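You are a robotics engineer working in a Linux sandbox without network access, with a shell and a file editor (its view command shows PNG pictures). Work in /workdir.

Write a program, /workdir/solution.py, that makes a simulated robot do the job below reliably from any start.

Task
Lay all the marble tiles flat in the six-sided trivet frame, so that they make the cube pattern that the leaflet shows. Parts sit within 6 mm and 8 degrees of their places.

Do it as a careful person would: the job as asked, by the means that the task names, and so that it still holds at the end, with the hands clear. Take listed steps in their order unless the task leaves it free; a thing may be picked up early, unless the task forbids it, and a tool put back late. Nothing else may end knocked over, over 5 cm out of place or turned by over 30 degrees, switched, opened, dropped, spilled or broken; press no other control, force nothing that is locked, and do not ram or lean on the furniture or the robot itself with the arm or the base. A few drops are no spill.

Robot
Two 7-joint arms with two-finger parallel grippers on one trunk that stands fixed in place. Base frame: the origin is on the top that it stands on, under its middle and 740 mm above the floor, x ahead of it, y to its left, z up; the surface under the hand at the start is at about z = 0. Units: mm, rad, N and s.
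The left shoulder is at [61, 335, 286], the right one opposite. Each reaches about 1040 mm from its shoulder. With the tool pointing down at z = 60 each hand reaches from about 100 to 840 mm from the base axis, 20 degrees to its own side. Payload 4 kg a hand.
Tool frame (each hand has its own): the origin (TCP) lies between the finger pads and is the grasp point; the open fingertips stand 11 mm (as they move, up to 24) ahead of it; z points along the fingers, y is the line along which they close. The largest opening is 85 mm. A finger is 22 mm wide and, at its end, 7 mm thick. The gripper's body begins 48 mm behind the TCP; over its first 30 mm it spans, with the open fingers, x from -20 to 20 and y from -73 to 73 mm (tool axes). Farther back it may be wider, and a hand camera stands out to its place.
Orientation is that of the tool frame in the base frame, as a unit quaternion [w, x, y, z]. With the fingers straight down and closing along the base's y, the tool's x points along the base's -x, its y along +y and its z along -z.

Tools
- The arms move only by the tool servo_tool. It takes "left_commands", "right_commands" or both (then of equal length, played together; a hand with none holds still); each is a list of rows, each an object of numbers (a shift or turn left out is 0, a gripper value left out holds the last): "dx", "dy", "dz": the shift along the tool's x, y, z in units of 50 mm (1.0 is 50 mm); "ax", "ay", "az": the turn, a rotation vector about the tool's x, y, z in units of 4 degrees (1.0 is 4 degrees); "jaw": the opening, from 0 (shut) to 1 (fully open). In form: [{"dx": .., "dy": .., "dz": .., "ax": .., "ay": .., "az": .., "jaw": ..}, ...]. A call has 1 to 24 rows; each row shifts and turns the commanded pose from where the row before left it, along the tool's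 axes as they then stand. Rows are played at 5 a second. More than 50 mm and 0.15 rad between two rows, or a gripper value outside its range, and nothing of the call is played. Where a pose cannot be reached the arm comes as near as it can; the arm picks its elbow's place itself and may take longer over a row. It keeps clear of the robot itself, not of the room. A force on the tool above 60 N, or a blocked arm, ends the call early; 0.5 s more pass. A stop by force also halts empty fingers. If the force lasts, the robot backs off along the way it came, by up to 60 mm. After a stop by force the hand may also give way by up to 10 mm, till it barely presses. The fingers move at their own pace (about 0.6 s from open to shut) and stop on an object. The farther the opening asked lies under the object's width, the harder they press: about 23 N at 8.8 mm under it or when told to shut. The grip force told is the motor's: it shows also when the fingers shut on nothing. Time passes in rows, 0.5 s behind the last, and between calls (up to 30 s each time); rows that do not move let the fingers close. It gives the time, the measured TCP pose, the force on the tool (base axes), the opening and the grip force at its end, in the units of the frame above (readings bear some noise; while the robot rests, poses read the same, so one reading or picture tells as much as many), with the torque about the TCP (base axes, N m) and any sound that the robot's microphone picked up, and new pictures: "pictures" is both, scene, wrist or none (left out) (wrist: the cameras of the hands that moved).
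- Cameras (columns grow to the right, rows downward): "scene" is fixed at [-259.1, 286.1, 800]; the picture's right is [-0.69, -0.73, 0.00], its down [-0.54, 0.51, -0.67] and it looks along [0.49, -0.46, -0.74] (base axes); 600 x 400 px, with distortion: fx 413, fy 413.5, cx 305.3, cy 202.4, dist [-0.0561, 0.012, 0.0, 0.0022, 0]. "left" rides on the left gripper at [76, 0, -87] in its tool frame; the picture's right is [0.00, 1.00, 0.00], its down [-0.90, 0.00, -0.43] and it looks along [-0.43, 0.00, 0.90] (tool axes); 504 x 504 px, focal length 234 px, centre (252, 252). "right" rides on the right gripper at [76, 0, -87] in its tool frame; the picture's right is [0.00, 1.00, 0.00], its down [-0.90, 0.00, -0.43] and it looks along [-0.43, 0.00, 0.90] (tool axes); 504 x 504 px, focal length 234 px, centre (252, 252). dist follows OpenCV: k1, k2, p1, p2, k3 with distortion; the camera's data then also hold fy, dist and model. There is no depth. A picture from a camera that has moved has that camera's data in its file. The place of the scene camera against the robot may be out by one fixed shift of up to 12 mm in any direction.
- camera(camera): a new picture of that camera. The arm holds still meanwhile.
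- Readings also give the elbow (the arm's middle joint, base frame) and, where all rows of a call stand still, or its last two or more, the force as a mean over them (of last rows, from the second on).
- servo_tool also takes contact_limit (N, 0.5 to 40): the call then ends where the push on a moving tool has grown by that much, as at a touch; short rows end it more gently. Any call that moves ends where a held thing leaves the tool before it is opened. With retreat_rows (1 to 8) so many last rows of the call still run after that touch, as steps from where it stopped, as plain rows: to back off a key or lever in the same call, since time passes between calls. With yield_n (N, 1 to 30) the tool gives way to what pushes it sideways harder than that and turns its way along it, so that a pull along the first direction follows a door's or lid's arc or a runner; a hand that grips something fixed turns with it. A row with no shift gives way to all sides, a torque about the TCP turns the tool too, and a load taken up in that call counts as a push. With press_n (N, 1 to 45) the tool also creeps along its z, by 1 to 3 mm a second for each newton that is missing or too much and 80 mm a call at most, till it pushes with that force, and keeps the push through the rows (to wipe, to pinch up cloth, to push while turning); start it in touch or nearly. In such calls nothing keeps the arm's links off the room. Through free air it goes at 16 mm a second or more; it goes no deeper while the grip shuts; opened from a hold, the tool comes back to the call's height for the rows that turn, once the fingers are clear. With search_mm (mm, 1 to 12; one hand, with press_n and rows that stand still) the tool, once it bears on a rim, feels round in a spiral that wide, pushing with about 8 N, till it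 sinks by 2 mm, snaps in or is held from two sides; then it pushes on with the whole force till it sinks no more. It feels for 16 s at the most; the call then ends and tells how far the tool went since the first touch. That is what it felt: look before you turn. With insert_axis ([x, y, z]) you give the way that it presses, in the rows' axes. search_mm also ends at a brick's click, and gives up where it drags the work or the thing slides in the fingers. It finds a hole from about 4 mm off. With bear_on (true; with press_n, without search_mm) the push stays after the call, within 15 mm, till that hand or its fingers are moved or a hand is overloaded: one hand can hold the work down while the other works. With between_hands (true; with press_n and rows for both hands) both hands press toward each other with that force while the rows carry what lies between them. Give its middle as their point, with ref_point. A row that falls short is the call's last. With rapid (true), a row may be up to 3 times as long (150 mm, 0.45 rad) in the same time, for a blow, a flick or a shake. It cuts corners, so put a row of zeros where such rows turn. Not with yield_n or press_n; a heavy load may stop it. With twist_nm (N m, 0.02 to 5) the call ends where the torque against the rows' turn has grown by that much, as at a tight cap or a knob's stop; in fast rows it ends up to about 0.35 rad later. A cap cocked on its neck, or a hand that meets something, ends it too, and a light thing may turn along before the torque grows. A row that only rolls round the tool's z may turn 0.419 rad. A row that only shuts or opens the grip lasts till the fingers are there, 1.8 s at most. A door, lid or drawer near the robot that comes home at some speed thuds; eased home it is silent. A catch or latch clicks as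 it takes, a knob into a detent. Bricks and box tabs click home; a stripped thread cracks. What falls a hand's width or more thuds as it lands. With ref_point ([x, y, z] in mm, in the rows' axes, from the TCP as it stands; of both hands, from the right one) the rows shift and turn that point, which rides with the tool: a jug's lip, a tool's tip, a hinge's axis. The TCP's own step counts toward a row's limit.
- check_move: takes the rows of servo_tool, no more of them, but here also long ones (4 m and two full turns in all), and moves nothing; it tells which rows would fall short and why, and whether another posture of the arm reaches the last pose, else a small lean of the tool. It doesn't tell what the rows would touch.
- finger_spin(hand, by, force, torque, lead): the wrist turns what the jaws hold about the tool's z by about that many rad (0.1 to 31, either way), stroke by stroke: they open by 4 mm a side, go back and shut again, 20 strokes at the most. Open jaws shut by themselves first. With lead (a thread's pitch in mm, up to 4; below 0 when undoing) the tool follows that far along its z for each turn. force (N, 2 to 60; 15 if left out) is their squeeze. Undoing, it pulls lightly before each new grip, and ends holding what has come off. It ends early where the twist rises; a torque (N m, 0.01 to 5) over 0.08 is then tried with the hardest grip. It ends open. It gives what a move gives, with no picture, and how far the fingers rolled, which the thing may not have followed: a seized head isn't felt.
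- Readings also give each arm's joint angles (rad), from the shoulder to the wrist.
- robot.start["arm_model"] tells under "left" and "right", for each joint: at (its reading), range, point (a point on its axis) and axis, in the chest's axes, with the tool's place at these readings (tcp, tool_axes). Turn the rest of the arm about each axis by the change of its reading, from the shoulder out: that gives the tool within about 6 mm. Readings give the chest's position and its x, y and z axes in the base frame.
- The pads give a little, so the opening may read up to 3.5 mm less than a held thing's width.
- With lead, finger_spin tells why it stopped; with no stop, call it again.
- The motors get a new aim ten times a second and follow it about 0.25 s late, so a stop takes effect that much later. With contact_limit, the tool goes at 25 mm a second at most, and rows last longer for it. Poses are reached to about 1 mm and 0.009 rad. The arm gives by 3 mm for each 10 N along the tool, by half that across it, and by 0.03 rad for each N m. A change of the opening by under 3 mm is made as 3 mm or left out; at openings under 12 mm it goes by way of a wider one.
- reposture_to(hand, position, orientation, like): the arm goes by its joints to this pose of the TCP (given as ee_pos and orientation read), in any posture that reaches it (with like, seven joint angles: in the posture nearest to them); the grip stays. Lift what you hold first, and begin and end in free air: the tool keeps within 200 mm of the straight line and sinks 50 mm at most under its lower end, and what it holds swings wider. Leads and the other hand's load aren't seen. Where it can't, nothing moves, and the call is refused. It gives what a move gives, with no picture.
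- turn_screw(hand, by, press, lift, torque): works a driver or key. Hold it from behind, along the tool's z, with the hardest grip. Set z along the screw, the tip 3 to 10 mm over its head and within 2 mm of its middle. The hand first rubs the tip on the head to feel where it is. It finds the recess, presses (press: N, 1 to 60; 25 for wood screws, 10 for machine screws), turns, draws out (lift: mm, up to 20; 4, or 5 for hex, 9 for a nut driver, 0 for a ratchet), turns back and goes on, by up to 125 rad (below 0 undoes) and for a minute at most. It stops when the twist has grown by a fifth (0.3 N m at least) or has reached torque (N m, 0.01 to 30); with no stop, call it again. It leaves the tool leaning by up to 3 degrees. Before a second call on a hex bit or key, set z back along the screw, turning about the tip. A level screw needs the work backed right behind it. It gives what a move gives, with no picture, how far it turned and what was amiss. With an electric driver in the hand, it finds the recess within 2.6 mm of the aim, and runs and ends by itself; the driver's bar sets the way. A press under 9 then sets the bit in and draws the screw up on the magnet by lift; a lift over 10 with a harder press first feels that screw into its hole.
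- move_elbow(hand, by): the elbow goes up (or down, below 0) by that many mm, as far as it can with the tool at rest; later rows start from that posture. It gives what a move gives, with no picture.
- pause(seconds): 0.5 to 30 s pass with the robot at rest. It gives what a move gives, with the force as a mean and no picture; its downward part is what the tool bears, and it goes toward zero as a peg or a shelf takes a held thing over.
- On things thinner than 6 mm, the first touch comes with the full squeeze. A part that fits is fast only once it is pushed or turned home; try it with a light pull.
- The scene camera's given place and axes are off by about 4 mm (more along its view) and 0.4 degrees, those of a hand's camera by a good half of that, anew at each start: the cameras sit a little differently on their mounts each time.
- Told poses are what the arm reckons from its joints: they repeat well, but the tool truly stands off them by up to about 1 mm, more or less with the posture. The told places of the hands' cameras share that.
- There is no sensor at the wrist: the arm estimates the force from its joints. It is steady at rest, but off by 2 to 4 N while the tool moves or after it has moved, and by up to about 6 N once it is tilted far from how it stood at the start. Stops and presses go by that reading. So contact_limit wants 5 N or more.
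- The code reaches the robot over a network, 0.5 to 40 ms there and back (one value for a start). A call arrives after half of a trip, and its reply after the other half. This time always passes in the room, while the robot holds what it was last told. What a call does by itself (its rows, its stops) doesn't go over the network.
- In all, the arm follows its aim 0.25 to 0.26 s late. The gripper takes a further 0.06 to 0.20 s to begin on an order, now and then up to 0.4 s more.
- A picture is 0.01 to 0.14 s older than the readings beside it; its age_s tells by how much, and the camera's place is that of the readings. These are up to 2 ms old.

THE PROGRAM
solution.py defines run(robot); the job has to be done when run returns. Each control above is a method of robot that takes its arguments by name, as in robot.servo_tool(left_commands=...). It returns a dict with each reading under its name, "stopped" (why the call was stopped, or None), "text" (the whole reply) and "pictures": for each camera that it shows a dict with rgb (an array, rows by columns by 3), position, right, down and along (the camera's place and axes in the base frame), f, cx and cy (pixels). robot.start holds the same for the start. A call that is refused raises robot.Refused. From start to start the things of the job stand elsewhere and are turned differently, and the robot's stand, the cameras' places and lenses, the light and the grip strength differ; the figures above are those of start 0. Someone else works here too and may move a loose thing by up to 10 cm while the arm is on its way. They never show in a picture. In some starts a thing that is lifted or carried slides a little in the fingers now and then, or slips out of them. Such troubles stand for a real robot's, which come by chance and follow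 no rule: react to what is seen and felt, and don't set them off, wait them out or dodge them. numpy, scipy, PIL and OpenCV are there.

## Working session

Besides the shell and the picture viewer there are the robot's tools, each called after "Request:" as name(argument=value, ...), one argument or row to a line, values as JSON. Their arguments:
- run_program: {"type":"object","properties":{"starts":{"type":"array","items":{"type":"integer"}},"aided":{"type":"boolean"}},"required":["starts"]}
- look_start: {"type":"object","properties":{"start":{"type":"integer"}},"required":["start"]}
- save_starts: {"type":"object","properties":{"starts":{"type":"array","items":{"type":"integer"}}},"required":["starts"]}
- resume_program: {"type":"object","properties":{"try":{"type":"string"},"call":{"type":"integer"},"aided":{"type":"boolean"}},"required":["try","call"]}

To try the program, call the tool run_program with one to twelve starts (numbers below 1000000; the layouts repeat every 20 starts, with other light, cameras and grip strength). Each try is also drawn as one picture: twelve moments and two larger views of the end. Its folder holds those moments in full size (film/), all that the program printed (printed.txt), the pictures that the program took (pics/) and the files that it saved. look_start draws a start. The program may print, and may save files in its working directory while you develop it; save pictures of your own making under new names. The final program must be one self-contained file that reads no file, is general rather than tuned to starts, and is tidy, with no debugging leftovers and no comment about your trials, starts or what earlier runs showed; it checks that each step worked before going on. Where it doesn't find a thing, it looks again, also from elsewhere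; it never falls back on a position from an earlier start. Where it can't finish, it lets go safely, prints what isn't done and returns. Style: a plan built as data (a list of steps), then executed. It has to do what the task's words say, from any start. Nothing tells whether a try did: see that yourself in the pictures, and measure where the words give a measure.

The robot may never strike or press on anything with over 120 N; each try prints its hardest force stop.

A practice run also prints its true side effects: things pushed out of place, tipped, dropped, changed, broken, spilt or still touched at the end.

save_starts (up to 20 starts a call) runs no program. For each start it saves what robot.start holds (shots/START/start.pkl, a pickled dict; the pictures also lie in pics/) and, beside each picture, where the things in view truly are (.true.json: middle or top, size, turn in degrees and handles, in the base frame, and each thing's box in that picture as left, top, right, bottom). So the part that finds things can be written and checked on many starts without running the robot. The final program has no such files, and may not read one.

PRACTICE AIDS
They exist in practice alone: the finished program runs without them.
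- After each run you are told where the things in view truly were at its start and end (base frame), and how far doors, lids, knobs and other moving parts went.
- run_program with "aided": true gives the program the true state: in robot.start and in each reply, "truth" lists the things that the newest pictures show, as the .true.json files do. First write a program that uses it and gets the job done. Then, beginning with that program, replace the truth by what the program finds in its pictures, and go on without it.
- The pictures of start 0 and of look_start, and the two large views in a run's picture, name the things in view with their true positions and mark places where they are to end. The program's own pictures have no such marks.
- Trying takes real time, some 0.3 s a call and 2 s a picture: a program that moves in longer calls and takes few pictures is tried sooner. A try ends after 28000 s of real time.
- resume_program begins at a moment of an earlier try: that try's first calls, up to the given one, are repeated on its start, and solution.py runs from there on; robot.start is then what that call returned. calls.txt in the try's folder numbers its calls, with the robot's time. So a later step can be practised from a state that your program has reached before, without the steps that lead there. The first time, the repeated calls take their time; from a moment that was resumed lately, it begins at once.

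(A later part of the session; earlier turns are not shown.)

```bash
cd /workdir && wc -l src/* && cat mk.sh && cat src/a_base.py src/b_shapes.py
```

```text
   78 src/a_base.py
  183 src/b_shapes.py
  157 src/c_view.py
  165 src/d_search.py
  164 src/e_hand.py
   85 src/f_choose.py
   96 src/g_table.py
  377 src/h_job.py
 1305 total
#!/bin/sh
# mk.sh [extra files]: dev build;  mk.sh final: the final build
cd /workdir
if [ "$1" = final ]; then cat src/*.py > solution.py; else cat src/*.py "$@" spy.py > solution.py; fi
python -m py_compile solution.py
"""Lays the marble tiles into the six-sided trivet frame in the leaflet's cube pattern.

Lengths are in mm and angles in degrees; a pose is a 4 x 4 matrix in the base frame.
"""
import itertools
from collections import Counter
from dataclasses import dataclass
from functools import cached_property, partial
from typing import Callable

import cv2
import numpy as np
from scipy.spatial.transform import Rotation


# ---------------------------------------------------------------- geometry

def shift(x=0.0, y=0.0, z=0.0):
    pose = np.eye(4)
    pose[:3, 3] = x, y, z
    return pose


def turn(x=0.0, y=0.0, z=0.0):
    pose = np.eye(4)
    pose[:3, :3] = cv2.Rodrigues(np.radians([x, y, z], dtype=float))[0]
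    return pose


def motion(step):
    """The pose for three shifts followed by a rotation vector."""
    return shift(*step[:3]) @ turn(*step[3:])


def motions(steps):
    poses = np.tile(np.eye(4), (len(steps), 1, 1))
    poses[:, :3, 3], poses[:, :3, :3] = steps[:, :3], Rotation.from_rotvec(steps[:, 3:], degrees=True).as_matrix()
    return poses


def step_between(start, end):
    """The step, in the axes of start, whose motion leads from start to end."""
    change = np.linalg.inv(start) @ end
    return np.r_[change[:3, 3], Rotation.from_matrix(change[:3, :3]).as_rotvec(degrees=True)]


def carry(pose, points):
    return np.asarray(points, float) @ pose[:3, :3].T + pose[:3, 3]


def carry_all(poses, points):
    """The x, y and z of the points under each of many poses."""
    return poses[:, :3].astype(np.float32).swapaxes(0, 1) @ np.vstack([points.T, np.ones(len(points))]).astype(np.float32)


def heading(pose):
    return np.degrees(np.arctan2(pose[1, 0], pose[0, 0]))


def tilt(pose):
    return np.degrees(np.arccos(min(1.0, abs(pose[2, 2]))))


def wrap(angle, period=360.0):
    return (angle + period / 2) % period - period / 2


def toward(angle):
    return np.array([np.cos(np.radians(angle)), np.sin(np.radians(angle))])


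def apart(first, second):
    """The level distance between two poses."""
    return np.linalg.norm(first[:2, 3] - second[:2, 3])


def disc(radius):
    return (np.hypot(*np.ogrid[-radius:radius + 1, -radius:radius + 1]) <= radius + 0.3).astype(np.uint8)


@dataclass
class Solid:
    """A convex body, given by its corners and by the planes that bound it."""
    corners: np.ndarray
    normals: np.ndarray
    offsets: np.ndarray

    @classmethod
    def prism(cls, polygon, bottom, top):
        polygon = np.array(polygon, float)
        runs = np.roll(polygon, -1, 0) - polygon
        sides = runs[:, ::-1] * [1, -1] / np.linalg.norm(runs, axis=1, keepdims=True)
        return cls(np.array([[*point, z] for z in (bottom, top) for point in polygon]),
                   np.vstack([np.pad(sides, ((0, 0), (0, 1))), [0, 0, -1], [0, 0, 1]]),
                   np.r_[(sides * polygon).sum(1), -bottom, top])

    @classmethod
    def box(cls, xs, ys, zs):
        (x0, x1), (y0, y1) = sorted(xs), sorted(ys)
        return cls.prism([(x0, y0), (x1, y0), (x1, y1), (x0, y1)], *zs)

    @property
    def top(self):
        return self.corners[:, 2].max()

    def at(self, pose):
        normals = self.normals @ pose[:3, :3].T
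        return Solid(carry(pose, self.corners), normals, self.offsets + normals @ pose[:3, 3])

    def distance(self, points):
        """How far the points are outside, at the least; negative inside."""
        return (points @ self.normals.T - self.offsets).max(-1)

    def hides(self, points, eye, margin=0.0):
        start = points @ self.normals.T - self.offsets - margin
        slope = (eye - points) @ self.normals.T + 1e-9
        enters = np.where(slope < 0, -start / slope, 0).max(-1)
        leaves = np.where(slope > 0, -start / slope, 1).min(-1)
        return np.maximum(enters, 0.01) < leaves


@dataclass
class Outline:
    """A thing's edges as short pieces, each with the normals of the two faces that meet there."""
    middles: np.ndarray
    halves: np.ndarray
    faces: np.ndarray
    weights: np.ndarray

    @classmethod
    def of(cls, edges, piece=11.0):
        pieces = []
        for start, end, faces in edges:
            run = np.subtract(end, start, dtype=float)
            count = max(1, round(np.linalg.norm(run) / piece))
            pieces += [(start + run * (i + 0.5) / count, run / count / 2, faces, 1.0) for i in range(count)]
        return cls(*(np.array(column, float) for column in zip(*pieces)))

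    def at(self, pose, weight=1.0):
        axes = pose[:3, :3].T
        return Outline(carry(pose, self.middles), self.halves @ axes, self.faces @ axes, self.weights * weight)

    def __add__(self, other):
        return Outline(*map(np.concatenate, zip(vars(self).values(), vars(other).values())))


class Terrain:
    """How high some solids stand over the table, on a grid of 1 mm; the margin widens them or, below 0, narrows them."""
    CORNER, SIZE = (-100, -750), (1000, 1500)

    def __init__(self, solids, margin):
        heights = np.zeros(self.SIZE[::-1], np.float32)
        for solid in sorted(solids, key=lambda solid: solid.top):
            cells = (solid.corners[:, :2] - self.CORNER - 0.5) * 16
            cv2.fillConvexPoly(heights, cv2.convexHull(cells.astype(np.int32)), float(solid.top), shift=4)
        self.heights = (cv2.dilate if margin > 0 else cv2.erode)(heights, disc(abs(margin)))

    def under(self, x, y):
        column, row = (np.clip(along - corner, 0, size - 1).astype(int)
                       for along, corner, size in zip((x, y), self.CORNER, self.SIZE))
        return self.heights[row, column]


# ---------------------------------------------------------------- the things

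COLOURS = ("white", "green", "black")
TILE_SIDE, TILE_WIDTH, TILE_HEIGHT = 44.0, 38.1, 18.0
BOARD_TOP, FLOOR_TOP, RIM_TOP = 8.0, 14.0, 24.0
RIM_INSIDE, RIM_OUTSIDE = 78.3, 83.3
PITCH = 44.8                            # a tile's side together with its share of the joints
LAID_TOP = FLOOR_TOP + TILE_HEIGHT
UP = np.array([0.0, 0.0, 1.0])


def hexagon(apothem):
    return [toward(30 + 60 * k) * apothem / np.cos(np.pi / 6) for k in range(6)]


def level_edges(polygon, z, trim):
    """The sides of a polygon at height z, a little short of its corners, with their outward normals."""
    for start, end in zip(np.array(polygon, float), np.roll(polygon, -1, 0)):
        along = (end - start) / np.linalg.norm(end - start)
        yield np.r_[start + trim * along, z], np.r_[end - trim * along, z], np.array([along[1], -along[0], 0])


def tile_outline():
    """The edges are bevelled, so they show a little inside the tile's full size."""
    rhombus = 0.982 * np.array([(TILE_WIDTH, 0), (0, TILE_SIDE / 2), (-TILE_WIDTH, 0), (0, -TILE_SIDE / 2)])
    return Outline.of((start, end, (side, way * UP)) for way in (1, -1)
                      for start, end, side in level_edges(rhombus, way * (TILE_HEIGHT / 2 - 0.9), 4))


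def tile_grid(share, count, z):
    """Points spread over that share of a tile's rhombus."""
    spots = np.linspace(-share, share, count)
    return np.array([((a + b) * TILE_WIDTH / 2, (a - b) * TILE_SIDE / 4, z) for a in spots for b in spots])


def rim_top_edges():
    return [(start, end, (UP, UP)) for apothem in (RIM_INSIDE, RIM_OUTSIDE)
            for start, end, _ in level_edges(hexagon(apothem), RIM_TOP, 4)]


def rim_foot_edges():
    return [(start, end, (way * side,) * 2) for apothem, z, way in ((RIM_INSIDE, FLOOR_TOP, -1), (RIM_OUTSIDE, 0, 1))
            for start, end, side in level_edges(hexagon(apothem), z, 6)]


def fingertip(opening):
    """How far the fingertips stand ahead of the TCP; they swing on links as they close."""
    return np.sqrt(57.15 ** 2 - (opening / 2 - 5.2) ** 2) - 32.7


def pad_outline(opening):
    tip, edges = fingertip(opening), []
    for way in (1, -1):
        face, seam, back = (way * (opening / 2 + depth) for depth in PAD_LAYERS)
        edges += [((x, y, tip - 35), (x, y, tip - 7)) for x, y in ((-11, face), (11, seam), (11, back))]
        edges += [((-6, face, tip), (6, face, tip)),
                  ((11, seam + way, tip - PAD_LENGTH), (11, back - way, tip - PAD_LENGTH)),
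                  ((11, seam + way, tip - PAD_ROUNDING), (11, back - way, tip - PAD_ROUNDING))]
    return Outline.of([(start, end, (-UP, -UP)) for start, end in edges], piece=7.0)


def gripper_solids(opening):
    tip, half = fingertip(opening), opening / 2
    solids = [Solid.box((-25, 25), (-75, 75), (-75, -54))]
    for way in (1, -1):
        solids += [Solid.box((-11, 11), (way * half, way * (half + 8)), (tip - 38, tip)),
                   Solid.box((-8, 8), (way * half, way * (half + 17)), (tip - 45, tip - 6)),
                   Solid.box((-18, 18), (way * (half - 3), way * 95), (-75, tip - 43))]
    return solids


PAD_LAYERS, PAD_LENGTH, PAD_ROUNDING = (0.0, 1.25, 6.42), 37.5, 3.7
TILE_SOLID = Solid.prism([(35, -1.8), (35, 1.8), (0, 22), (-35, 1.8), (-35, -1.8), (0, -22)], -9, 9)
TILE_OUTLINE = tile_outline()
TILE_SKIN = np.vstack([tile_grid(0.95, 5, z) for z in (-9, 9)])
FIXED_TILE = shift(0, 1.5 * PITCH, FLOOR_TOP + TILE_HEIGHT / 2)     # the frame's y axis points at it
RIM_TOP_OUTLINE = Outline.of(rim_top_edges(), piece=30)
FRAME_OUTLINE = Outline.of(rim_top_edges() + rim_foot_edges()) + TILE_OUTLINE.at(FIXED_TILE)
FRAME_SOLIDS = [Solid.prism(hexagon(RIM_OUTSIDE), 0, FLOOR_TOP)] + [
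    Solid.box((RIM_INSIDE, RIM_OUTSIDE), (-47, 47), (0, RIM_TOP)).at(turn(z=60 * k)) for k in range(6)]


@dataclass(frozen=True)
class Slot:
    """A tile's place in the frame: column and row count from the frame's middle, axis is the tile's long diagonal."""
    colour: str
    column: int
    row: int
    axis: float

    def pose(self, pitch=PITCH):
        return shift(self.column * pitch * np.sqrt(3) / 4, self.row * pitch * 0.75, FLOOR_TOP + TILE_HEIGHT / 2) @ turn(z=self.axis)


# The leaflet's cubes, in its order, with the frame's fixed white tile at the top.
PATTERN = [Slot("black", -3, 1, 60), Slot("green", -1, 1, 120), Slot("black", 1, 1, 60), Slot("green", 3, 1, 120),
           Slot("white", -2, 0, 0), Slot("white", 2, 0, 0), Slot("black", -1, -1, 60), Slot("green", -3, -1, 120),
           Slot("green", 1, -1, 120), Slot("black", 3, -1, 60), Slot("white", 0, -2, 0)]
```

```bash
cd /workdir && cat src/c_view.py src/d_search.py
```

```text
# ---------------------------------------------------------------- seeing

def ramp(values, zero, one):
    return np.clip((values - zero) / (one - zero), 0, 1)


def edge_strength(gradient, brightness):
    """Between 0 and 1; dark parts of a picture need less contrast than bright ones."""
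    contrast = (gradient / (0.025 * brightness + 1.5)) ** 2
    return contrast / (contrast + 2)


class View:
    """A hand camera's picture, with the camera's pose and the parts of the hand that block it."""
    DIRECTIONS = 16

    def __init__(self, picture, pose, blockers):
        self.image = cv2.GaussianBlur(np.asarray(picture["rgb"], np.float32), (0, 0), 0.7)
        self.focal = picture["f"]
        self.centre = np.array([picture["cx"], picture["cy"]]) - 0.5
        self.size = np.array(self.image.shape[1::-1])
        self.pose, self.eye, self.blockers = pose, pose[:3, 3], blockers

    def project(self, points):
        seen = (points - self.eye) @ self.pose[:3, :3]
        return seen[..., :2] / np.maximum(seen[..., 2:], 1) * self.focal + self.centre

    def pixels(self, points):
        """Row and column indices; points outside the picture fall on its border."""
        spots = np.clip(self.project(points) + 0.5, 0, self.size - 1).astype(int)
        return spots[..., 1], spots[..., 0]

    def covered(self, solids, grow):
        mask = np.zeros(self.image.shape[:2], np.uint8)
        for solid in solids:
            corners = np.clip(self.project(solid.corners), -9000, 9000).round().astype(np.int32)
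            cv2.fillConvexPoly(mask, cv2.convexHull(corners), 1)
        return cv2.dilate(mask, disc(grow)) > 0

    @cached_property
    def clear(self):
        """Where the picture shows the room and not the hand."""
        return np.pad(~self.covered(self.blockers, 2)[5:-5, 5:-5], 5)

    @cached_property
    def colour_map(self):
        """How much each pixel looks like white, green and black marble."""
        image = cv2.GaussianBlur(self.image, (0, 0), 1.0)
        high, low = image.max(2), image.min(2)
        brightness = image[..., 1] / np.percentile(image[..., 1][self.clear], 55)
        white = ramp(brightness, 0.95, 1.25) * ramp(low / (high + 1), 0.72, 0.84)
        green = ramp((image[..., 1] - image[..., 0]) / (high + 15), 0.1, 0.22)
        return np.dstack([white * (1 - green), green, ramp(brightness, 0.65, 0.45) * (1 - green)])

    @cached_property
    def edge_maps(self):
        """For each direction, how near each pixel is to an edge that runs that way: a wide and a narrow set."""
        dx, dy = (cv2.Sobel(self.image, -1, *order, scale=1 / 8) for order in ((1, 0), (0, 1)))
        brightness, maps = self.image.mean(2), []
        grid = np.stack(np.meshgrid(*[np.arange(-5, 6)] * 2), -1)
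        for k in range(self.DIRECTIONS):
            along, across = (toward(180 * k / self.DIRECTIONS + more) for more in (0, 90))
            stroke = np.exp(-0.5 * (grid @ along / 2.8) ** 2 - 0.5 * (grid @ across / 0.5) ** 2)
            over, beside = (np.linalg.norm(cv2.filter2D(float(x) * dx + float(y) * dy, -1, stroke / stroke.sum()), axis=2)
                            for x, y in (across, along))
            gradient = np.maximum(over - 1.5 * beside, 0)
            crest = gradient / (cv2.dilate(gradient, disc(2)) + 1e-3)
            edges = (255 * edge_strength(gradient, brightness) * crest ** 2).astype(np.uint8)
            maps.append([cv2.GaussianBlur(cv2.dilate(edges, disc(radius)), (0, 0), 0.8 * radius) for radius in (3, 1)])
        return np.array(maps).swapaxes(0, 1)

    def edges_near(self, outline, blockers, reach):
        """For the visible pieces of an outline: their normals in the picture and the edges found across them."""
        sight = self.eye - outline.middles
        sight /= np.linalg.norm(sight, axis=1, keepdims=True)
        shown = np.einsum("nfk,nk->nf", outline.faces, sight).max(1) > 0.05
        for ends in (outline.middles - 0.7 * outline.halves, outline.middles + 0.7 * outline.halves):
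            shown &= self.clear[self.pixels(ends)]
            for solid in blockers:
                shown &= ~solid.hides(ends, self.eye)
        if not shown.any():
            return None
        middles = self.project(outline.middles[shown])
        halves = self.project((outline.middles + outline.halves)[shown]) - middles
        normals = halves[:, ::-1] * [-1, 1] / (np.linalg.norm(halves, axis=1, keepdims=True) + 1e-9)
        offsets = np.arange(-2 * reach - 2, 2 * reach + 3) / 2
        spots = (middles[:, None, None] + halves[:, None, None] * np.linspace(-1, 1, 11)[:, None, None]
                 + normals[:, None, None] * offsets[:, None]).astype(np.float32)
        profiles = cv2.remap(self.image, spots.reshape(len(middles), -1, 2), None, cv2.INTER_CUBIC,
                             borderMode=cv2.BORDER_REPLICATE).reshape(*spots.shape[:3], 3).mean(1)
        gradient = np.linalg.norm(profiles[:, 2:] - profiles[:, :-2], axis=2)
        before, here, after = gradient[:, :-2], gradient[:, 1:-1], gradient[:, 2:]
        strengths = edge_strength(here, profiles[:, 2:-2].mean(2)) * ((here >= before) & (here > after))
        strengths *= np.sqrt(here / (cv2.dilate(here, np.ones((1, 15), np.uint8)) + 1e-6))
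        places = offsets[2:-2] + 0.25 * (after - before) / np.maximum(2 * here - before - after, np.abs(after - before) + 1e-6)
        best = np.argsort(-strengths, axis=1)[:, :5]
        return shown, normals, np.take_along_axis(places, best, 1), np.take_along_axis(strengths, best, 1)


def edge_evidence(outline, pose, views, blockers, reach):
    """For all pieces in all views: how a step of the pose moves them, the edges near them, and their weights."""
    placed, parts = outline.at(pose), []
    for view in views:
        found = view.edges_near(placed, blockers, reach)
        if found:
            shown, normals, places, strengths = found
            moved = np.array([view.project(carry(pose @ motion(step), outline.middles[shown])) for step in np.eye(6) / 10])
            slopes = 10 * ((moved - view.project(placed.middles[shown])) * normals).sum(2).T
            parts.append((slopes, places, strengths, outline.weights[shown]))
    return [np.concatenate(column) for column in zip(*parts)]


def search_step(evidence, spread, rng):
    """The step within the spread that puts most pieces on edges, by a narrowing random search."""
    slopes, places, strengths, weights = evidence
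    steps = rng.normal(size=(1200, 6)) * spread
    for width, scale in zip((2.0, 1.5, 1.2, 1.0, 0.8, 0.8), (0.5, 0.35, 0.2, 0.12, 0.07, 0.0)):
        misses = ((steps @ slopes.T)[..., None] - places).astype(np.float32)
        scores = (strengths * np.exp(-0.5 * (misses / width) ** 2)).max(2) @ weights / weights.sum()
        best = steps[np.argsort(0.004 * ((steps / spread) ** 2).sum(1) - scores)[:30]]
        steps = np.vstack([best, np.repeat(best, 12, 0) + rng.normal(size=(360, 6)) * spread * scale])
    return steps[0]


def fit(outline, guess, views, spread, blockers=()):
    """The pose near the guess at which the outline lies on the pictures' edges, and the share of it that does.

    spread tells how far the guess may be out, in the six steps of its own axes.
    """
    spread, pose, support = np.maximum(spread, 1e-3), guess, 0.0
    for stage, reach in enumerate((int(min(6 + 3 * spread[:3].max(), 30)), 4, 4)):
        evidence = edge_evidence(outline, pose, views, blockers, reach)
        if not evidence or len(evidence[0]) < 5:
            return guess, 0.0
        slopes, places, strengths, weights = evidence
        step = search_step(evidence, spread, np.random.default_rng(0)) if stage == 0 else np.zeros(6)
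        so_far, pieces = step_between(guess, pose), np.arange(len(slopes))
        for _ in range(6):
            matches = strengths * np.exp(-0.5 * ((places - (slopes @ step)[:, None]) / 0.9) ** 2)
            best = matches.argmax(1)
            trust = matches[pieces, best] * weights
            step = np.linalg.solve(slopes.T * trust @ slopes + np.diag(0.3 / spread ** 2),
                                   slopes.T * trust @ places[pieces, best] - 0.3 * so_far / spread ** 2)
        pose, support = pose @ motion(step), trust.sum() / weights.sum()
    return pose, support


def camera_mount(picture, tool, opening):
    """Where the camera truly sits on the tool, from the finger pads in its picture, and how well they fit."""
    told = shift(*picture["position"])
    told[:3, :3] = Rotation.from_matrix(np.column_stack([picture[axis] for axis in ("right", "down", "along")])).as_matrix()
    tool_in_camera = np.linalg.inv(told) @ tool
    error, support = fit(pad_outline(opening).at(tool_in_camera), np.eye(4), [View(picture, np.eye(4), [])],
                         (2, 2, 2.5, 0.25, 0.25, 0.25))
    return np.linalg.inv(error @ tool_in_camera), support


# ---------------------------------------------------------------- finding

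WIDE, NARROW = 0, 1
CHANCE = 0.3                            # how well edges and colours match where nothing is
SURE = 0.52                             # the share of an outline that has to lie on edges
RESTING_HEIGHTS = TILE_HEIGHT / 2 + np.array([0, BOARD_TOP, FLOOR_TOP, BOARD_TOP + TILE_HEIGHT, LAID_TOP])


@dataclass(eq=False)
class Tile:
    colour: str
    pose: np.ndarray

    @property
    def solid(self):
        return TILE_SOLID.at(self.pose)


class Search:
    """Rates many poses of a thing at once against some views, in which known solids may hide it."""

    def __init__(self, views, solids=()):
        self.views, self.terrain = views, Terrain(solids, -3)
        self.rng = np.random.default_rng(0)
        self.covers = [np.where(view.clear, -np.inf, np.inf).astype(np.float32) for view in views]
        for (view, cover), solid in itertools.product(zip(views, self.covers), solids):
            lid = Solid(solid.corners[np.argsort(solid.corners[:, 2])[len(solid.corners) // 2:]], None, None)
            np.maximum(cover, solid.top - 4, out=cover, where=view.covered([lid], 0))

    def sightings(self, poses, points):
        """For each view: the poses in its axes, the rays to the points, their pixels and which of them show."""
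        heights = carry_all(poses, points)[2]
        for view, cover in zip(self.views, self.covers):
            seen = np.linalg.inv(view.pose) @ poses
            spots = carry_all(seen, points)
            rays = spots[:2] / np.maximum(spots[2], 1)
            column, row = (np.clip(ray * view.focal + float(centre + 0.5), 0, int(size) - 1).astype(np.int32)
                           for ray, centre, size in zip(rays, view.centre, view.size))
            yield view, seen, rays, (row, column), heights > cover[row, column]

    def edge_rating(self, poses, outline, width):
        total, count = 0.0, 0.0
        for view, seen, rays, pixels, shown in self.sightings(poses, outline.middles):
            eyes = -np.einsum("nij,ni->nj", seen[:, :3, :3], seen[:, :3, 3])
            shown &= np.logical_or(*(eyes @ face.T > (face * outline.middles).sum(1) + 10 for face in outline.faces.swapaxes(0, 1)))
            runs = carry_all(seen * [1, 1, 1, 0], outline.halves)
            angles = np.arctan2(runs[1] - rays[1] * runs[2], runs[0] - rays[0] * runs[2])
            directions = np.rint(angles * (View.DIRECTIONS / np.pi)).astype(np.int32) % View.DIRECTIONS
            total += ((view.edge_maps[width][(directions, *pixels)] / np.float32(255) - CHANCE) * shown).sum(1)
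            count += shown.sum(1)
        return total / (count + 0.4 * len(outline.middles))

    def colour_ratings(self, poses):
        total, count = 0.0, 0.0
        for view, _, _, pixels, shown in self.sightings(poses, tile_grid(0.7, 3, TILE_HEIGHT / 2)):
            total += np.einsum("npc,np->nc", view.colour_map[pixels] - CHANCE, shown.astype(np.float32))
            count += shown.sum(1, keepdims=True)
        return total / (count + 3)

    def sunk(self, poses):
        """How deep tiles at these poses would stick in the table and the known solids."""
        x, y, z = carry_all(poses, TILE_SKIN)
        return (self.terrain.under(x, y) - z).max(1)

    def tile_rating(self, poses, colours, width):
        looks = self.colour_ratings(poses)[:, [COLOURS.index(colour) for colour in colours]].max(1)
        sunk = self.sunk(poses)
        unlikely = np.maximum(sunk - 2, 0) + np.maximum(-sunk - BOARD_TOP - 4, 0)
        return self.edge_rating(poses, TILE_OUTLINE, width) + 0.4 * looks - 0.03 * unlikely

    def climb(self, poses, rate, spread, keep):
        """The best of the poses in each small cell, improved by a random search; the best comes first."""
        ratings = np.concatenate([rate(part, WIDE) for part in np.array_split(poses, len(poses) // 4000 + 1)])
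        poses = poses[np.argsort(-ratings)[:20 * keep]]
        cells = np.c_[poses[:, :3, 3] // 10, poses[:, 2, 2] > 0.99]
        poses = poses[np.sort(np.unique(cells, axis=0, return_index=True)[1])[:keep]]
        for width, scale in [(WIDE, 1.0)] * 2 + [(WIDE, 0.6)] * 2 + [(NARROW, 0.4)] * 3 + [(NARROW, 0.2)] * 2:
            steps = self.rng.normal(size=(len(poses), 30, 6)) * spread * scale
            steps[:, 0] = 0
            tried = np.repeat(poses, 30, 0) @ motions(steps.reshape(-1, 6))
            ratings = rate(tried, width).reshape(-1, 30)
            poses = tried[30 * np.arange(len(poses)) + ratings.argmax(1)]
        order = np.argsort(-ratings.max(1))
        return poses[order], ratings.max(1)[order]

    def scatter(self, area, density):
        """Level poses on the table, so many to a square mm, between two corners."""
        count = int(density * np.prod(np.subtract(area[1], area[0])))
        return motions(np.c_[self.rng.uniform(*area, (count, 2)), np.zeros((count, 3)), self.rng.uniform(0, 360, count)])

    def tiles(self, area, colours, density, steepest):
        """Likely poses of tiles that lie flat or lean on something."""
        poses = self.scatter(area, density)
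        count = len(poses)
        leans = steepest * self.rng.uniform(-0.5, 1, count).clip(0) ** 1.5
        poses[:, :3, :3] = Rotation.from_rotvec(np.c_[(toward(self.rng.uniform(0, 360, count)) * leans).T, np.zeros(count)],
                                                degrees=True).as_matrix() @ poses[:, :3, :3]
        on_board = self.rng.choice([0, BOARD_TOP], count) - carry_all(poses, TILE_SOLID.corners)[2].min(1)
        poses[:, 2, 3] = np.maximum(on_board, np.concatenate([self.sunk(part) for part in np.array_split(poses, 50)]))
        return self.climb(poses, lambda tried, width: self.tile_rating(tried, colours, width), (3, 2.5, 2.5, 6, 4, 6), 400)


def colour_of(pose, views, blockers):
    """A shine makes any marble look white, so the view that shows most green or black decides."""
    shares = [np.zeros(3)]
    for view in views:
        side = np.sign((view.eye - pose[:3, 3]) @ pose[:3, 2])
        points = carry(pose, tile_grid(0.75, 6, side * TILE_HEIGHT / 2))
        shown = view.clear[view.pixels(points)] & ~np.any([solid.hides(points, view.eye) for solid in blockers], axis=0)
        if shown.mean() > 0.5:
            shares.append(view.colour_map[view.pixels(points[shown])].mean(0))
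    white, green, black = np.max(shares, axis=0)
    return "green" if green > 0.35 else "black" if black > 0.5 else "white" if white > 0.15 else None


def near(solids, pose, radius=130):
    return [solid for solid in solids if np.linalg.norm(solid.corners[:, :2].mean(0) - pose[:2, 3]) < radius]


def overlap(first, second):
    """How deep two tiles at these poses would stick in each other."""
    return -TILE_SOLID.at(first).distance(carry(second, np.vstack([TILE_SKIN, TILE_SKIN * [1, 1, 0]]))).min()


def measure_tile(guess, views, blockers, doubt):
    """A tile's pose near the guess, right side up, and its support. It lies flat unless the views show otherwise."""
    guess = guess @ turn(x=180 * (guess[2, 2] < 0))
    fits = [fit(TILE_OUTLINE, guess, views, (doubt, doubt, 1.5, 3, 3, 3), blockers)]
    pose = fits[0][0]
    height = (pose[2, 3] + guess[2, 3]) / 2
    level = RESTING_HEIGHTS[np.abs(RESTING_HEIGHTS - height).argmin()]
    if min(tilt(pose), tilt(guess)) < 10 and abs(level - height) < 4:
        flat = shift(*pose[:2, 3], level) @ turn(z=heading(pose))
        fits.append(fit(TILE_OUTLINE, flat, views, (doubt, doubt, 0.2, 0.1, 0.1, 3), blockers))
    return fits[-1] if fits[-1][1] > fits[0][1] - 0.1 or tilt(pose) < 5 else fits[0]


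def find_tiles(views, solids, area, colours, density, steepest):
    """The tiles in an area apart from the known solids, the clearest first."""
    found, tried = [], []
    for guess, rating in zip(*Search(views, solids).tiles(area, colours, density, steepest)):
        if rating < 0.3 or len(tried) > 25:
            break
        if any(overlap(tile.pose, guess) > 4 for tile in found) or any(apart(pose, guess) < 6 for pose in tried):
            continue
        tried.append(guess)
        blockers = near(solids + [tile.solid for tile in found], guess)
        pose, support = measure_tile(guess, views, blockers, 1.5)
        note('   cand', pose[:3, 3].round(1), round(tilt(pose)), round(rating, 2), round(support, 2), colour_of(pose, views, blockers))  # DEV
        if support > SURE:
            found.append(Tile(colour_of(pose, views, blockers), pose))
    return found


def find_frame(views, area, contents):
    """The frame's likeliest pose; the tiles in it, given in its own axes, tell which way round it lies."""
    search = Search(views)
    poses, _ = search.climb(search.scatter(area, 0.5), lambda tried, width: search.edge_rating(tried, RIM_TOP_OUTLINE, width),
                            (3, 3, 0, 0, 0, 3), 40)
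    ways = np.array([poses[0] @ turn(z=60 * k) for k in range(6)])
    ratings = sum(search.edge_rating(ways @ tile.pose, TILE_OUTLINE, WIDE)
                  + search.colour_ratings(ways @ tile.pose)[:, COLOURS.index(tile.colour)] for tile in contents)
    return ways[ratings.argmax()]
```

```bash
cd /workdir && cat src/e_hand.py src/f_choose.py
```

```text
# ---------------------------------------------------------------- moving

class Mishap(Exception):
    """Something didn't go as planned; the step is taken up again after a new look."""


DOWN = turn(x=180)
CAMERA = np.array([76.0, 0.0, -87.0])
FULLY_OPEN, TRAVEL_HEIGHT, TABLE_MIDDLE = 85.0, 110.0, np.array([400.0, 0.0])
FAST, STEADY, GENTLE, SLOW, CREEP = 42.0, 26.0, 13.0, 4.0, 2.0      # mm a row
READY_JOINTS = [0, -0.15, 0, 1.95, 0, 1.35, 0]
JITTER = np.diag([0.5, 0.5, 0.5, 0.3, 0.3, 0.3]) ** 2               # how exactly the arm takes up a pose
POSTS = np.array([(60, 330), (0, 0), (60, -330)])                    # the shoulders and the trunk
WRIST_LENGTH, NEAREST_WRIST, FARTHEST_WRIST = 309.5, 252.0, 722.0


def tool_at(x, y, z, angle=0.0):
    """The tool pointing down, with its camera toward the angle."""
    return shift(x, y, z) @ turn(z=angle) @ DOWN


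def at_height(pose, z):
    return shift(z=z - pose[2, 3]) @ pose


class Hand:
    """One arm. Its moves are given as legs: pairs of a goal and a pace in mm a row."""

    def __init__(self, robot, name):
        self.robot, self.name = robot, name
        self.side = 1 if name == "left" else -1
        self.shoulder = np.array([60.0, 330.0 * self.side, 286.0])
        self.parking = tool_at(250, 540 * self.side, 300)
        self.mount, self.mount_support, self.ready = None, 0.0, False
        self.read(robot.start)
        self.reset_aim()

    def read(self, reply):
        w, x, y, z = reply[self.name + "_orientation"]
        self.pose = shift(*reply[self.name + "_ee_pos"])
        self.pose[:3, :3] = Rotation.from_quat([x, y, z, w]).as_matrix()
        self.opening = reply[self.name + "_gripper_width"]

    def reset_aim(self):
        self.aim, self.aim_doubt = self.pose, 4 * JITTER

    def track_aim(self, goal):
        """Rows build on the commanded pose, which isn't told: a Kalman filter estimates it from the readings."""
        change = np.linalg.inv(self.aim) @ goal
        lever = 100 * np.array([step_between(change, motion(step) @ change) for step in np.eye(6) / 100]).T
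        doubt = lever @ self.aim_doubt @ lever.T + 0.03 * JITTER
        gain = doubt @ np.linalg.inv(doubt + JITTER)
        self.aim, self.aim_doubt = goal @ motion(gain @ step_between(goal, self.pose)), doubt - gain @ doubt

    def wrist(self, pose):
        return carry(pose, [0, 0, -WRIST_LENGTH]) - self.shoulder

    def outward(self, point):
        """The direction from the shoulder to the point: the heading that suits the arm best there."""
        return np.degrees(np.arctan2(*(point[:2] - self.shoulder[:2])[::-1]))

    def strain(self, pose):
        """How awkward a pose is for this arm; infinite where it is out of reach."""
        wrist = self.wrist(pose)
        stretch = np.linalg.norm(wrist)
        if not NEAREST_WRIST <= stretch <= FARTHEST_WRIST:
            return np.inf
        twist = wrap(heading(pose) - self.outward(wrist + self.shoulder))
        gaps = np.linalg.norm(np.array([carry(pose, CAMERA), wrist + self.shoulder])[:, None, :2] - POSTS, axis=2)
        return (twist / 90) ** 4 + np.maximum([[170], [200]] - gaps, 0).sum() / 20 + max(0, stretch - 600) / 100

    def within_reach(self, pose):
        """The pose, shifted out of the dead zone round the shoulder."""
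        wrist = self.wrist(pose)
        needed = np.sqrt(max(0.0, (NEAREST_WRIST + 3) ** 2 - wrist[2] ** 2))
        return shift(*wrist[:2] * max(0.0, needed / np.linalg.norm(wrist[:2]) - 1)) @ pose

    def line(self, start, goal, pace):
        """Poses from start to goal; the heading goes the way round that keeps the last joint in its range."""
        ends = []
        for pose in (start, goal):
            upright = [*pose[:3, 3], wrap(heading(pose) + 45 * self.side) - 45 * self.side]
            ends.append(np.r_[upright, step_between(tool_at(*upright), pose)[3:]])
        span = ends[1] - ends[0]
        count = int(max(np.linalg.norm(span[:3]) / pace, np.linalg.norm(span[3:]) / min(7.5, 2 * pace))) + 1
        return [self.within_reach(tool_at(*way[:4]) @ turn(*way[4:])) for way in np.linspace(*ends, count + 1)[1:-1]] + [goal]

    def rows(self, legs, stride=1):
        poses = [self.aim]
        for goal, pace in legs:
            poses += self.line(poses[-1], goal, pace)[::-stride][::-1]
        steps = [step_between(*pair) / [50, 50, 50, 4, 4, 4] for pair in zip(poses, poses[1:])]
        return [dict(zip(("dx", "dy", "dz", "ax", "ay", "az"), step.tolist())) for step in steps]

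    def can_reach(self, *goals):
        legs = [(goal, FAST) for goal in goals]
        rows = self.rows(legs, stride=len(self.rows(legs)) // (24 - len(legs)) + 1)
        return "fall short" not in self.robot.check_move(**{self.name + "_commands": rows})["text"]

    def move(self, *legs, opening=None, **limits):
        """Plays the legs; tells whether nothing stopped the tool or kept it short."""
        rows = self.rows(legs) or [{}]
        if opening is not None:
            rows[0]["jaw"] = opening / FULLY_OPEN
        for first in range(0, len(rows), 24):
            reply = self.robot.servo_tool(**{self.name + "_commands": rows[first:first + 24]}, **limits)
            self.read(reply)
            if reply["stopped"] or "out of reach" in reply["text"]:
                self.reset_aim()
                return False
        self.track_aim(legs[-1][0] if legs else self.aim)
        return True

    def go(self, *legs, **options):
        """Moves to the last goal and makes up for any rest."""
        self.move(*legs, **options)
        goal = legs[-1][0]
        if 2 < np.abs(step_between(goal, self.pose)).max() < 15 and "contact_limit" not in options:
            self.move((goal, GENTLE))
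        if np.abs(step_between(goal, self.pose)).max() > 2.5:
            raise Mishap(f"the {self.name} hand didn't get where it was sent")

    def stand_ready(self, rng):
        """Takes up the posture in which all headings toward the table are in the last joint's range."""
        x, y = self.pose[:2, 3]
        self.move((tool_at(min(x, 400), y, 340, heading(self.pose)), FAST), opening=FULLY_OPEN)
        position = [300, 330 * self.side, 320] + rng.uniform(-15, 15, 3)
        self.read(self.robot.reposture_to(hand=self.name, position=position.tolist(), orientation=[0, 1, 0, 0], like=READY_JOINTS))
        self.reset_aim()
        self.ready = np.linalg.norm(self.pose[:3, 3] - position) < 10

    def lift(self, height):
        """Goes straight up; where the robot itself is in the way, up and toward the middle of the table."""
        goal = at_height(self.aim, height)
        inward = TABLE_MIDDLE - goal[:2, 3]
        return any(self.move((shift(*way * inward / np.linalg.norm(inward)) @ goal, GENTLE)) for way in (0, 15, 40))

    def rise(self):
        """Backs off along the fingers, then up to where nothing on the table is in the way."""
        if self.pose[2, 3] < TRAVEL_HEIGHT - 8:
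            back = self.aim @ shift(z=-25)
            if not self.move((back, GENTLE), (at_height(back, max(back[2, 3], TRAVEL_HEIGHT)), STEADY)):
                self.lift(TRAVEL_HEIGHT)

    @property
    def parked(self):
        return np.linalg.norm((self.pose - self.parking)[:3, 3]) < 30

    def park(self):
        if not self.parked:
            self.rise()
            if not self.move((self.parking, FAST), opening=FULLY_OPEN):
                self.ready = False
                raise Mishap(f"the {self.name} arm is stuck in its posture")

    def look(self):
        picture = self.robot.camera(camera=self.name)["pictures"][self.name]
        if self.mount is None or (self.mount_support < 0.9 and self.opening > 80):
            mount, support = camera_mount(picture, self.pose, self.opening)
            if support >= self.mount_support:
                self.mount, self.mount_support = mount, support
        return View(picture, self.pose @ self.mount, [solid.at(self.pose) for solid in gripper_solids(self.opening)])


# ---------------------------------------------------------------- choosing

OPENING_COSTS = {54.0: 0.0, 48.0: 0.4, 44.0: 1.2, 42.0: 2.5}
RELEASE_OPENING = 45.0
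TIP = fingertip(TILE_WIDTH)


def gripper_skin(opening):
    """Points on those parts of the hand that come near the table."""
    tip, half = fingertip(opening), opening / 2
    side = [(x, half + y, tip - 2 * (abs(x) > 10)) for x in (-11, -8, -3, 3, 8, 11) for y in (0, 3.5, 7)]
    side += [(x, half + y, tip - z) for x in (-9, 0, 9) for y, z in ((12, 12), (17, 25), (25, 45))]
    side += [(x, y, -48) for x in (-20, 20) for y in (50, 73)] + [(90, 20, -70)]
    return np.vstack([side, np.multiply(side, [1, -1, 1])])


def headroom(terrain, poses, *openings):
    """How far the hand stays above the terrain, and above any board, at each of the poses."""
    x, y, z = carry_all(np.array(poses), np.vstack([gripper_skin(opening) for opening in openings]))
    return (z - np.maximum(terrain.under(x, y), BOARD_TOP)).min(1)


@dataclass
class Grip:
    """A way to hold a tile across two opposite sides; tool is the tool's pose in the tile's axes."""
    cost: float
    tool: np.ndarray
    opening: float
    fit_to_lay: bool


def grips(pose, terrain):
    """The best grip on a tile for each direction of approach. To be laid, a tile has to be held by its top third."""
    offsets = np.array([(x, 0, -z - TIP, 0, 0, 0) for x in (0, 4, -4, 8, -8, 12, -12) for z in (-5, -2, 0, 2, 3, 4, 5, 7, 9)])
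    pad = [(x, TIP - z) for x in np.arange(-10, 11, 2) for z in np.arange(0.5, 24)]
    pads = np.array([[(x, way * (TILE_WIDTH / 2 - 0.5), z) for x, z in pad] for way in (1, -1)])
    for across in (30, -30, 150, -150):
        up = (pose @ turn(z=across))[2]
        plumb = round(np.degrees(np.arctan2(up[0], up[2])))
        for lean in {0} | {plumb + more for more in (0, 12, -12, 24, -24, 35, -35)}:
            tools = turn(z=across) @ turn(y=lean) @ DOWN @ motions(offsets)
            area = 2 * np.all([TILE_SOLID.distance(np.dstack(carry_all(tools, points))) < 0 for points in pads], 0).sum(1)
            depth = TILE_HEIGHT / 2 - carry_all(tools, gripper_skin(TILE_WIDTH))[2].min(1)
            hold = 4 * ramp(area, 130, 40) + 0.05 * np.abs(offsets[:, 0]) + ramp(depth, 6, 10) + 0.02 * depth
            costs = np.array([np.where((area >= 45) & (headroom(terrain, pose @ tools, opening, TILE_WIDTH) > 1), hold + cost, np.inf)
                              for opening, cost in OPENING_COSTS.items()])
            opening, best = np.unravel_index(costs.argmin(), costs.shape)
            slant = tilt(pose @ tools[best])
            if np.isfinite(costs.min()) and slant < 48:
                yield Grip(costs.min() + abs(lean) / 25 + (slant / 30) ** 2, tools[best], list(OPENING_COSTS)[opening],
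                           depth[best] < 8 and abs(lean) < 26)


def way_in(place, neighbours):
    """The small level shift that takes a tile at this place farthest from its neighbours."""
    shifts = [shift()] + [shift(*5 * toward(angle)) for angle in range(0, 360, 30)]
    points = carry(place, tile_grid(0.93, 7, 0))
    return max(shifts, key=lambda way: -sum(np.exp(-solid.distance(carry(way, points)).min()) for solid in neighbours))


def viewpoints(hand, centre, rng, count=4):
    """Tool poses from which the camera sees round a point from well apart, and what they cost together."""
    ring = np.array([(*(centre + radius * toward(angle)), RIM_TOP) for radius in (30, 60, 110) for angle in range(0, 360, 45)])
    options = []
    for x, y, z, angle in rng.uniform((-140, -140, 125, -110), (140, 140, 240, 110), (500, 4)):
        position = centre + (x, y)
        pose = tool_at(*position, z, hand.outward(position) + angle)
        ahead, aside, below = (carry(np.linalg.inv(pose), ring) - CAMERA).T
        unseen = np.mean((ahead > 0.36 * below) | (ahead < -0.62 * below) | (np.abs(aside) > 0.75 * below))
        sight = carry(pose, CAMERA) - ring.mean(0)
        if 170 < position[0] < max(centre[0], 320):
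            options.append([min(hand.strain(pose), 50) + 12 * unseen + np.linalg.norm(sight) / 70, pose, sight[:2] / sight[2]])
    chosen = []
    while options and len(chosen) < count:
        chosen.append(list(min(options, key=lambda option: option[0])))
        for option in options:
            option[0] += 5 * ramp(np.linalg.norm(option[2] - chosen[-1][2]), 0.6, 0)
    return sum(option[0] for option in chosen), sorted((option[1] for option in chosen), key=heading)


def above(pose):
    """Where the hand waits and looks before it goes down to a pose."""
    return shift(z=40) @ pose @ shift(z=-20)
```

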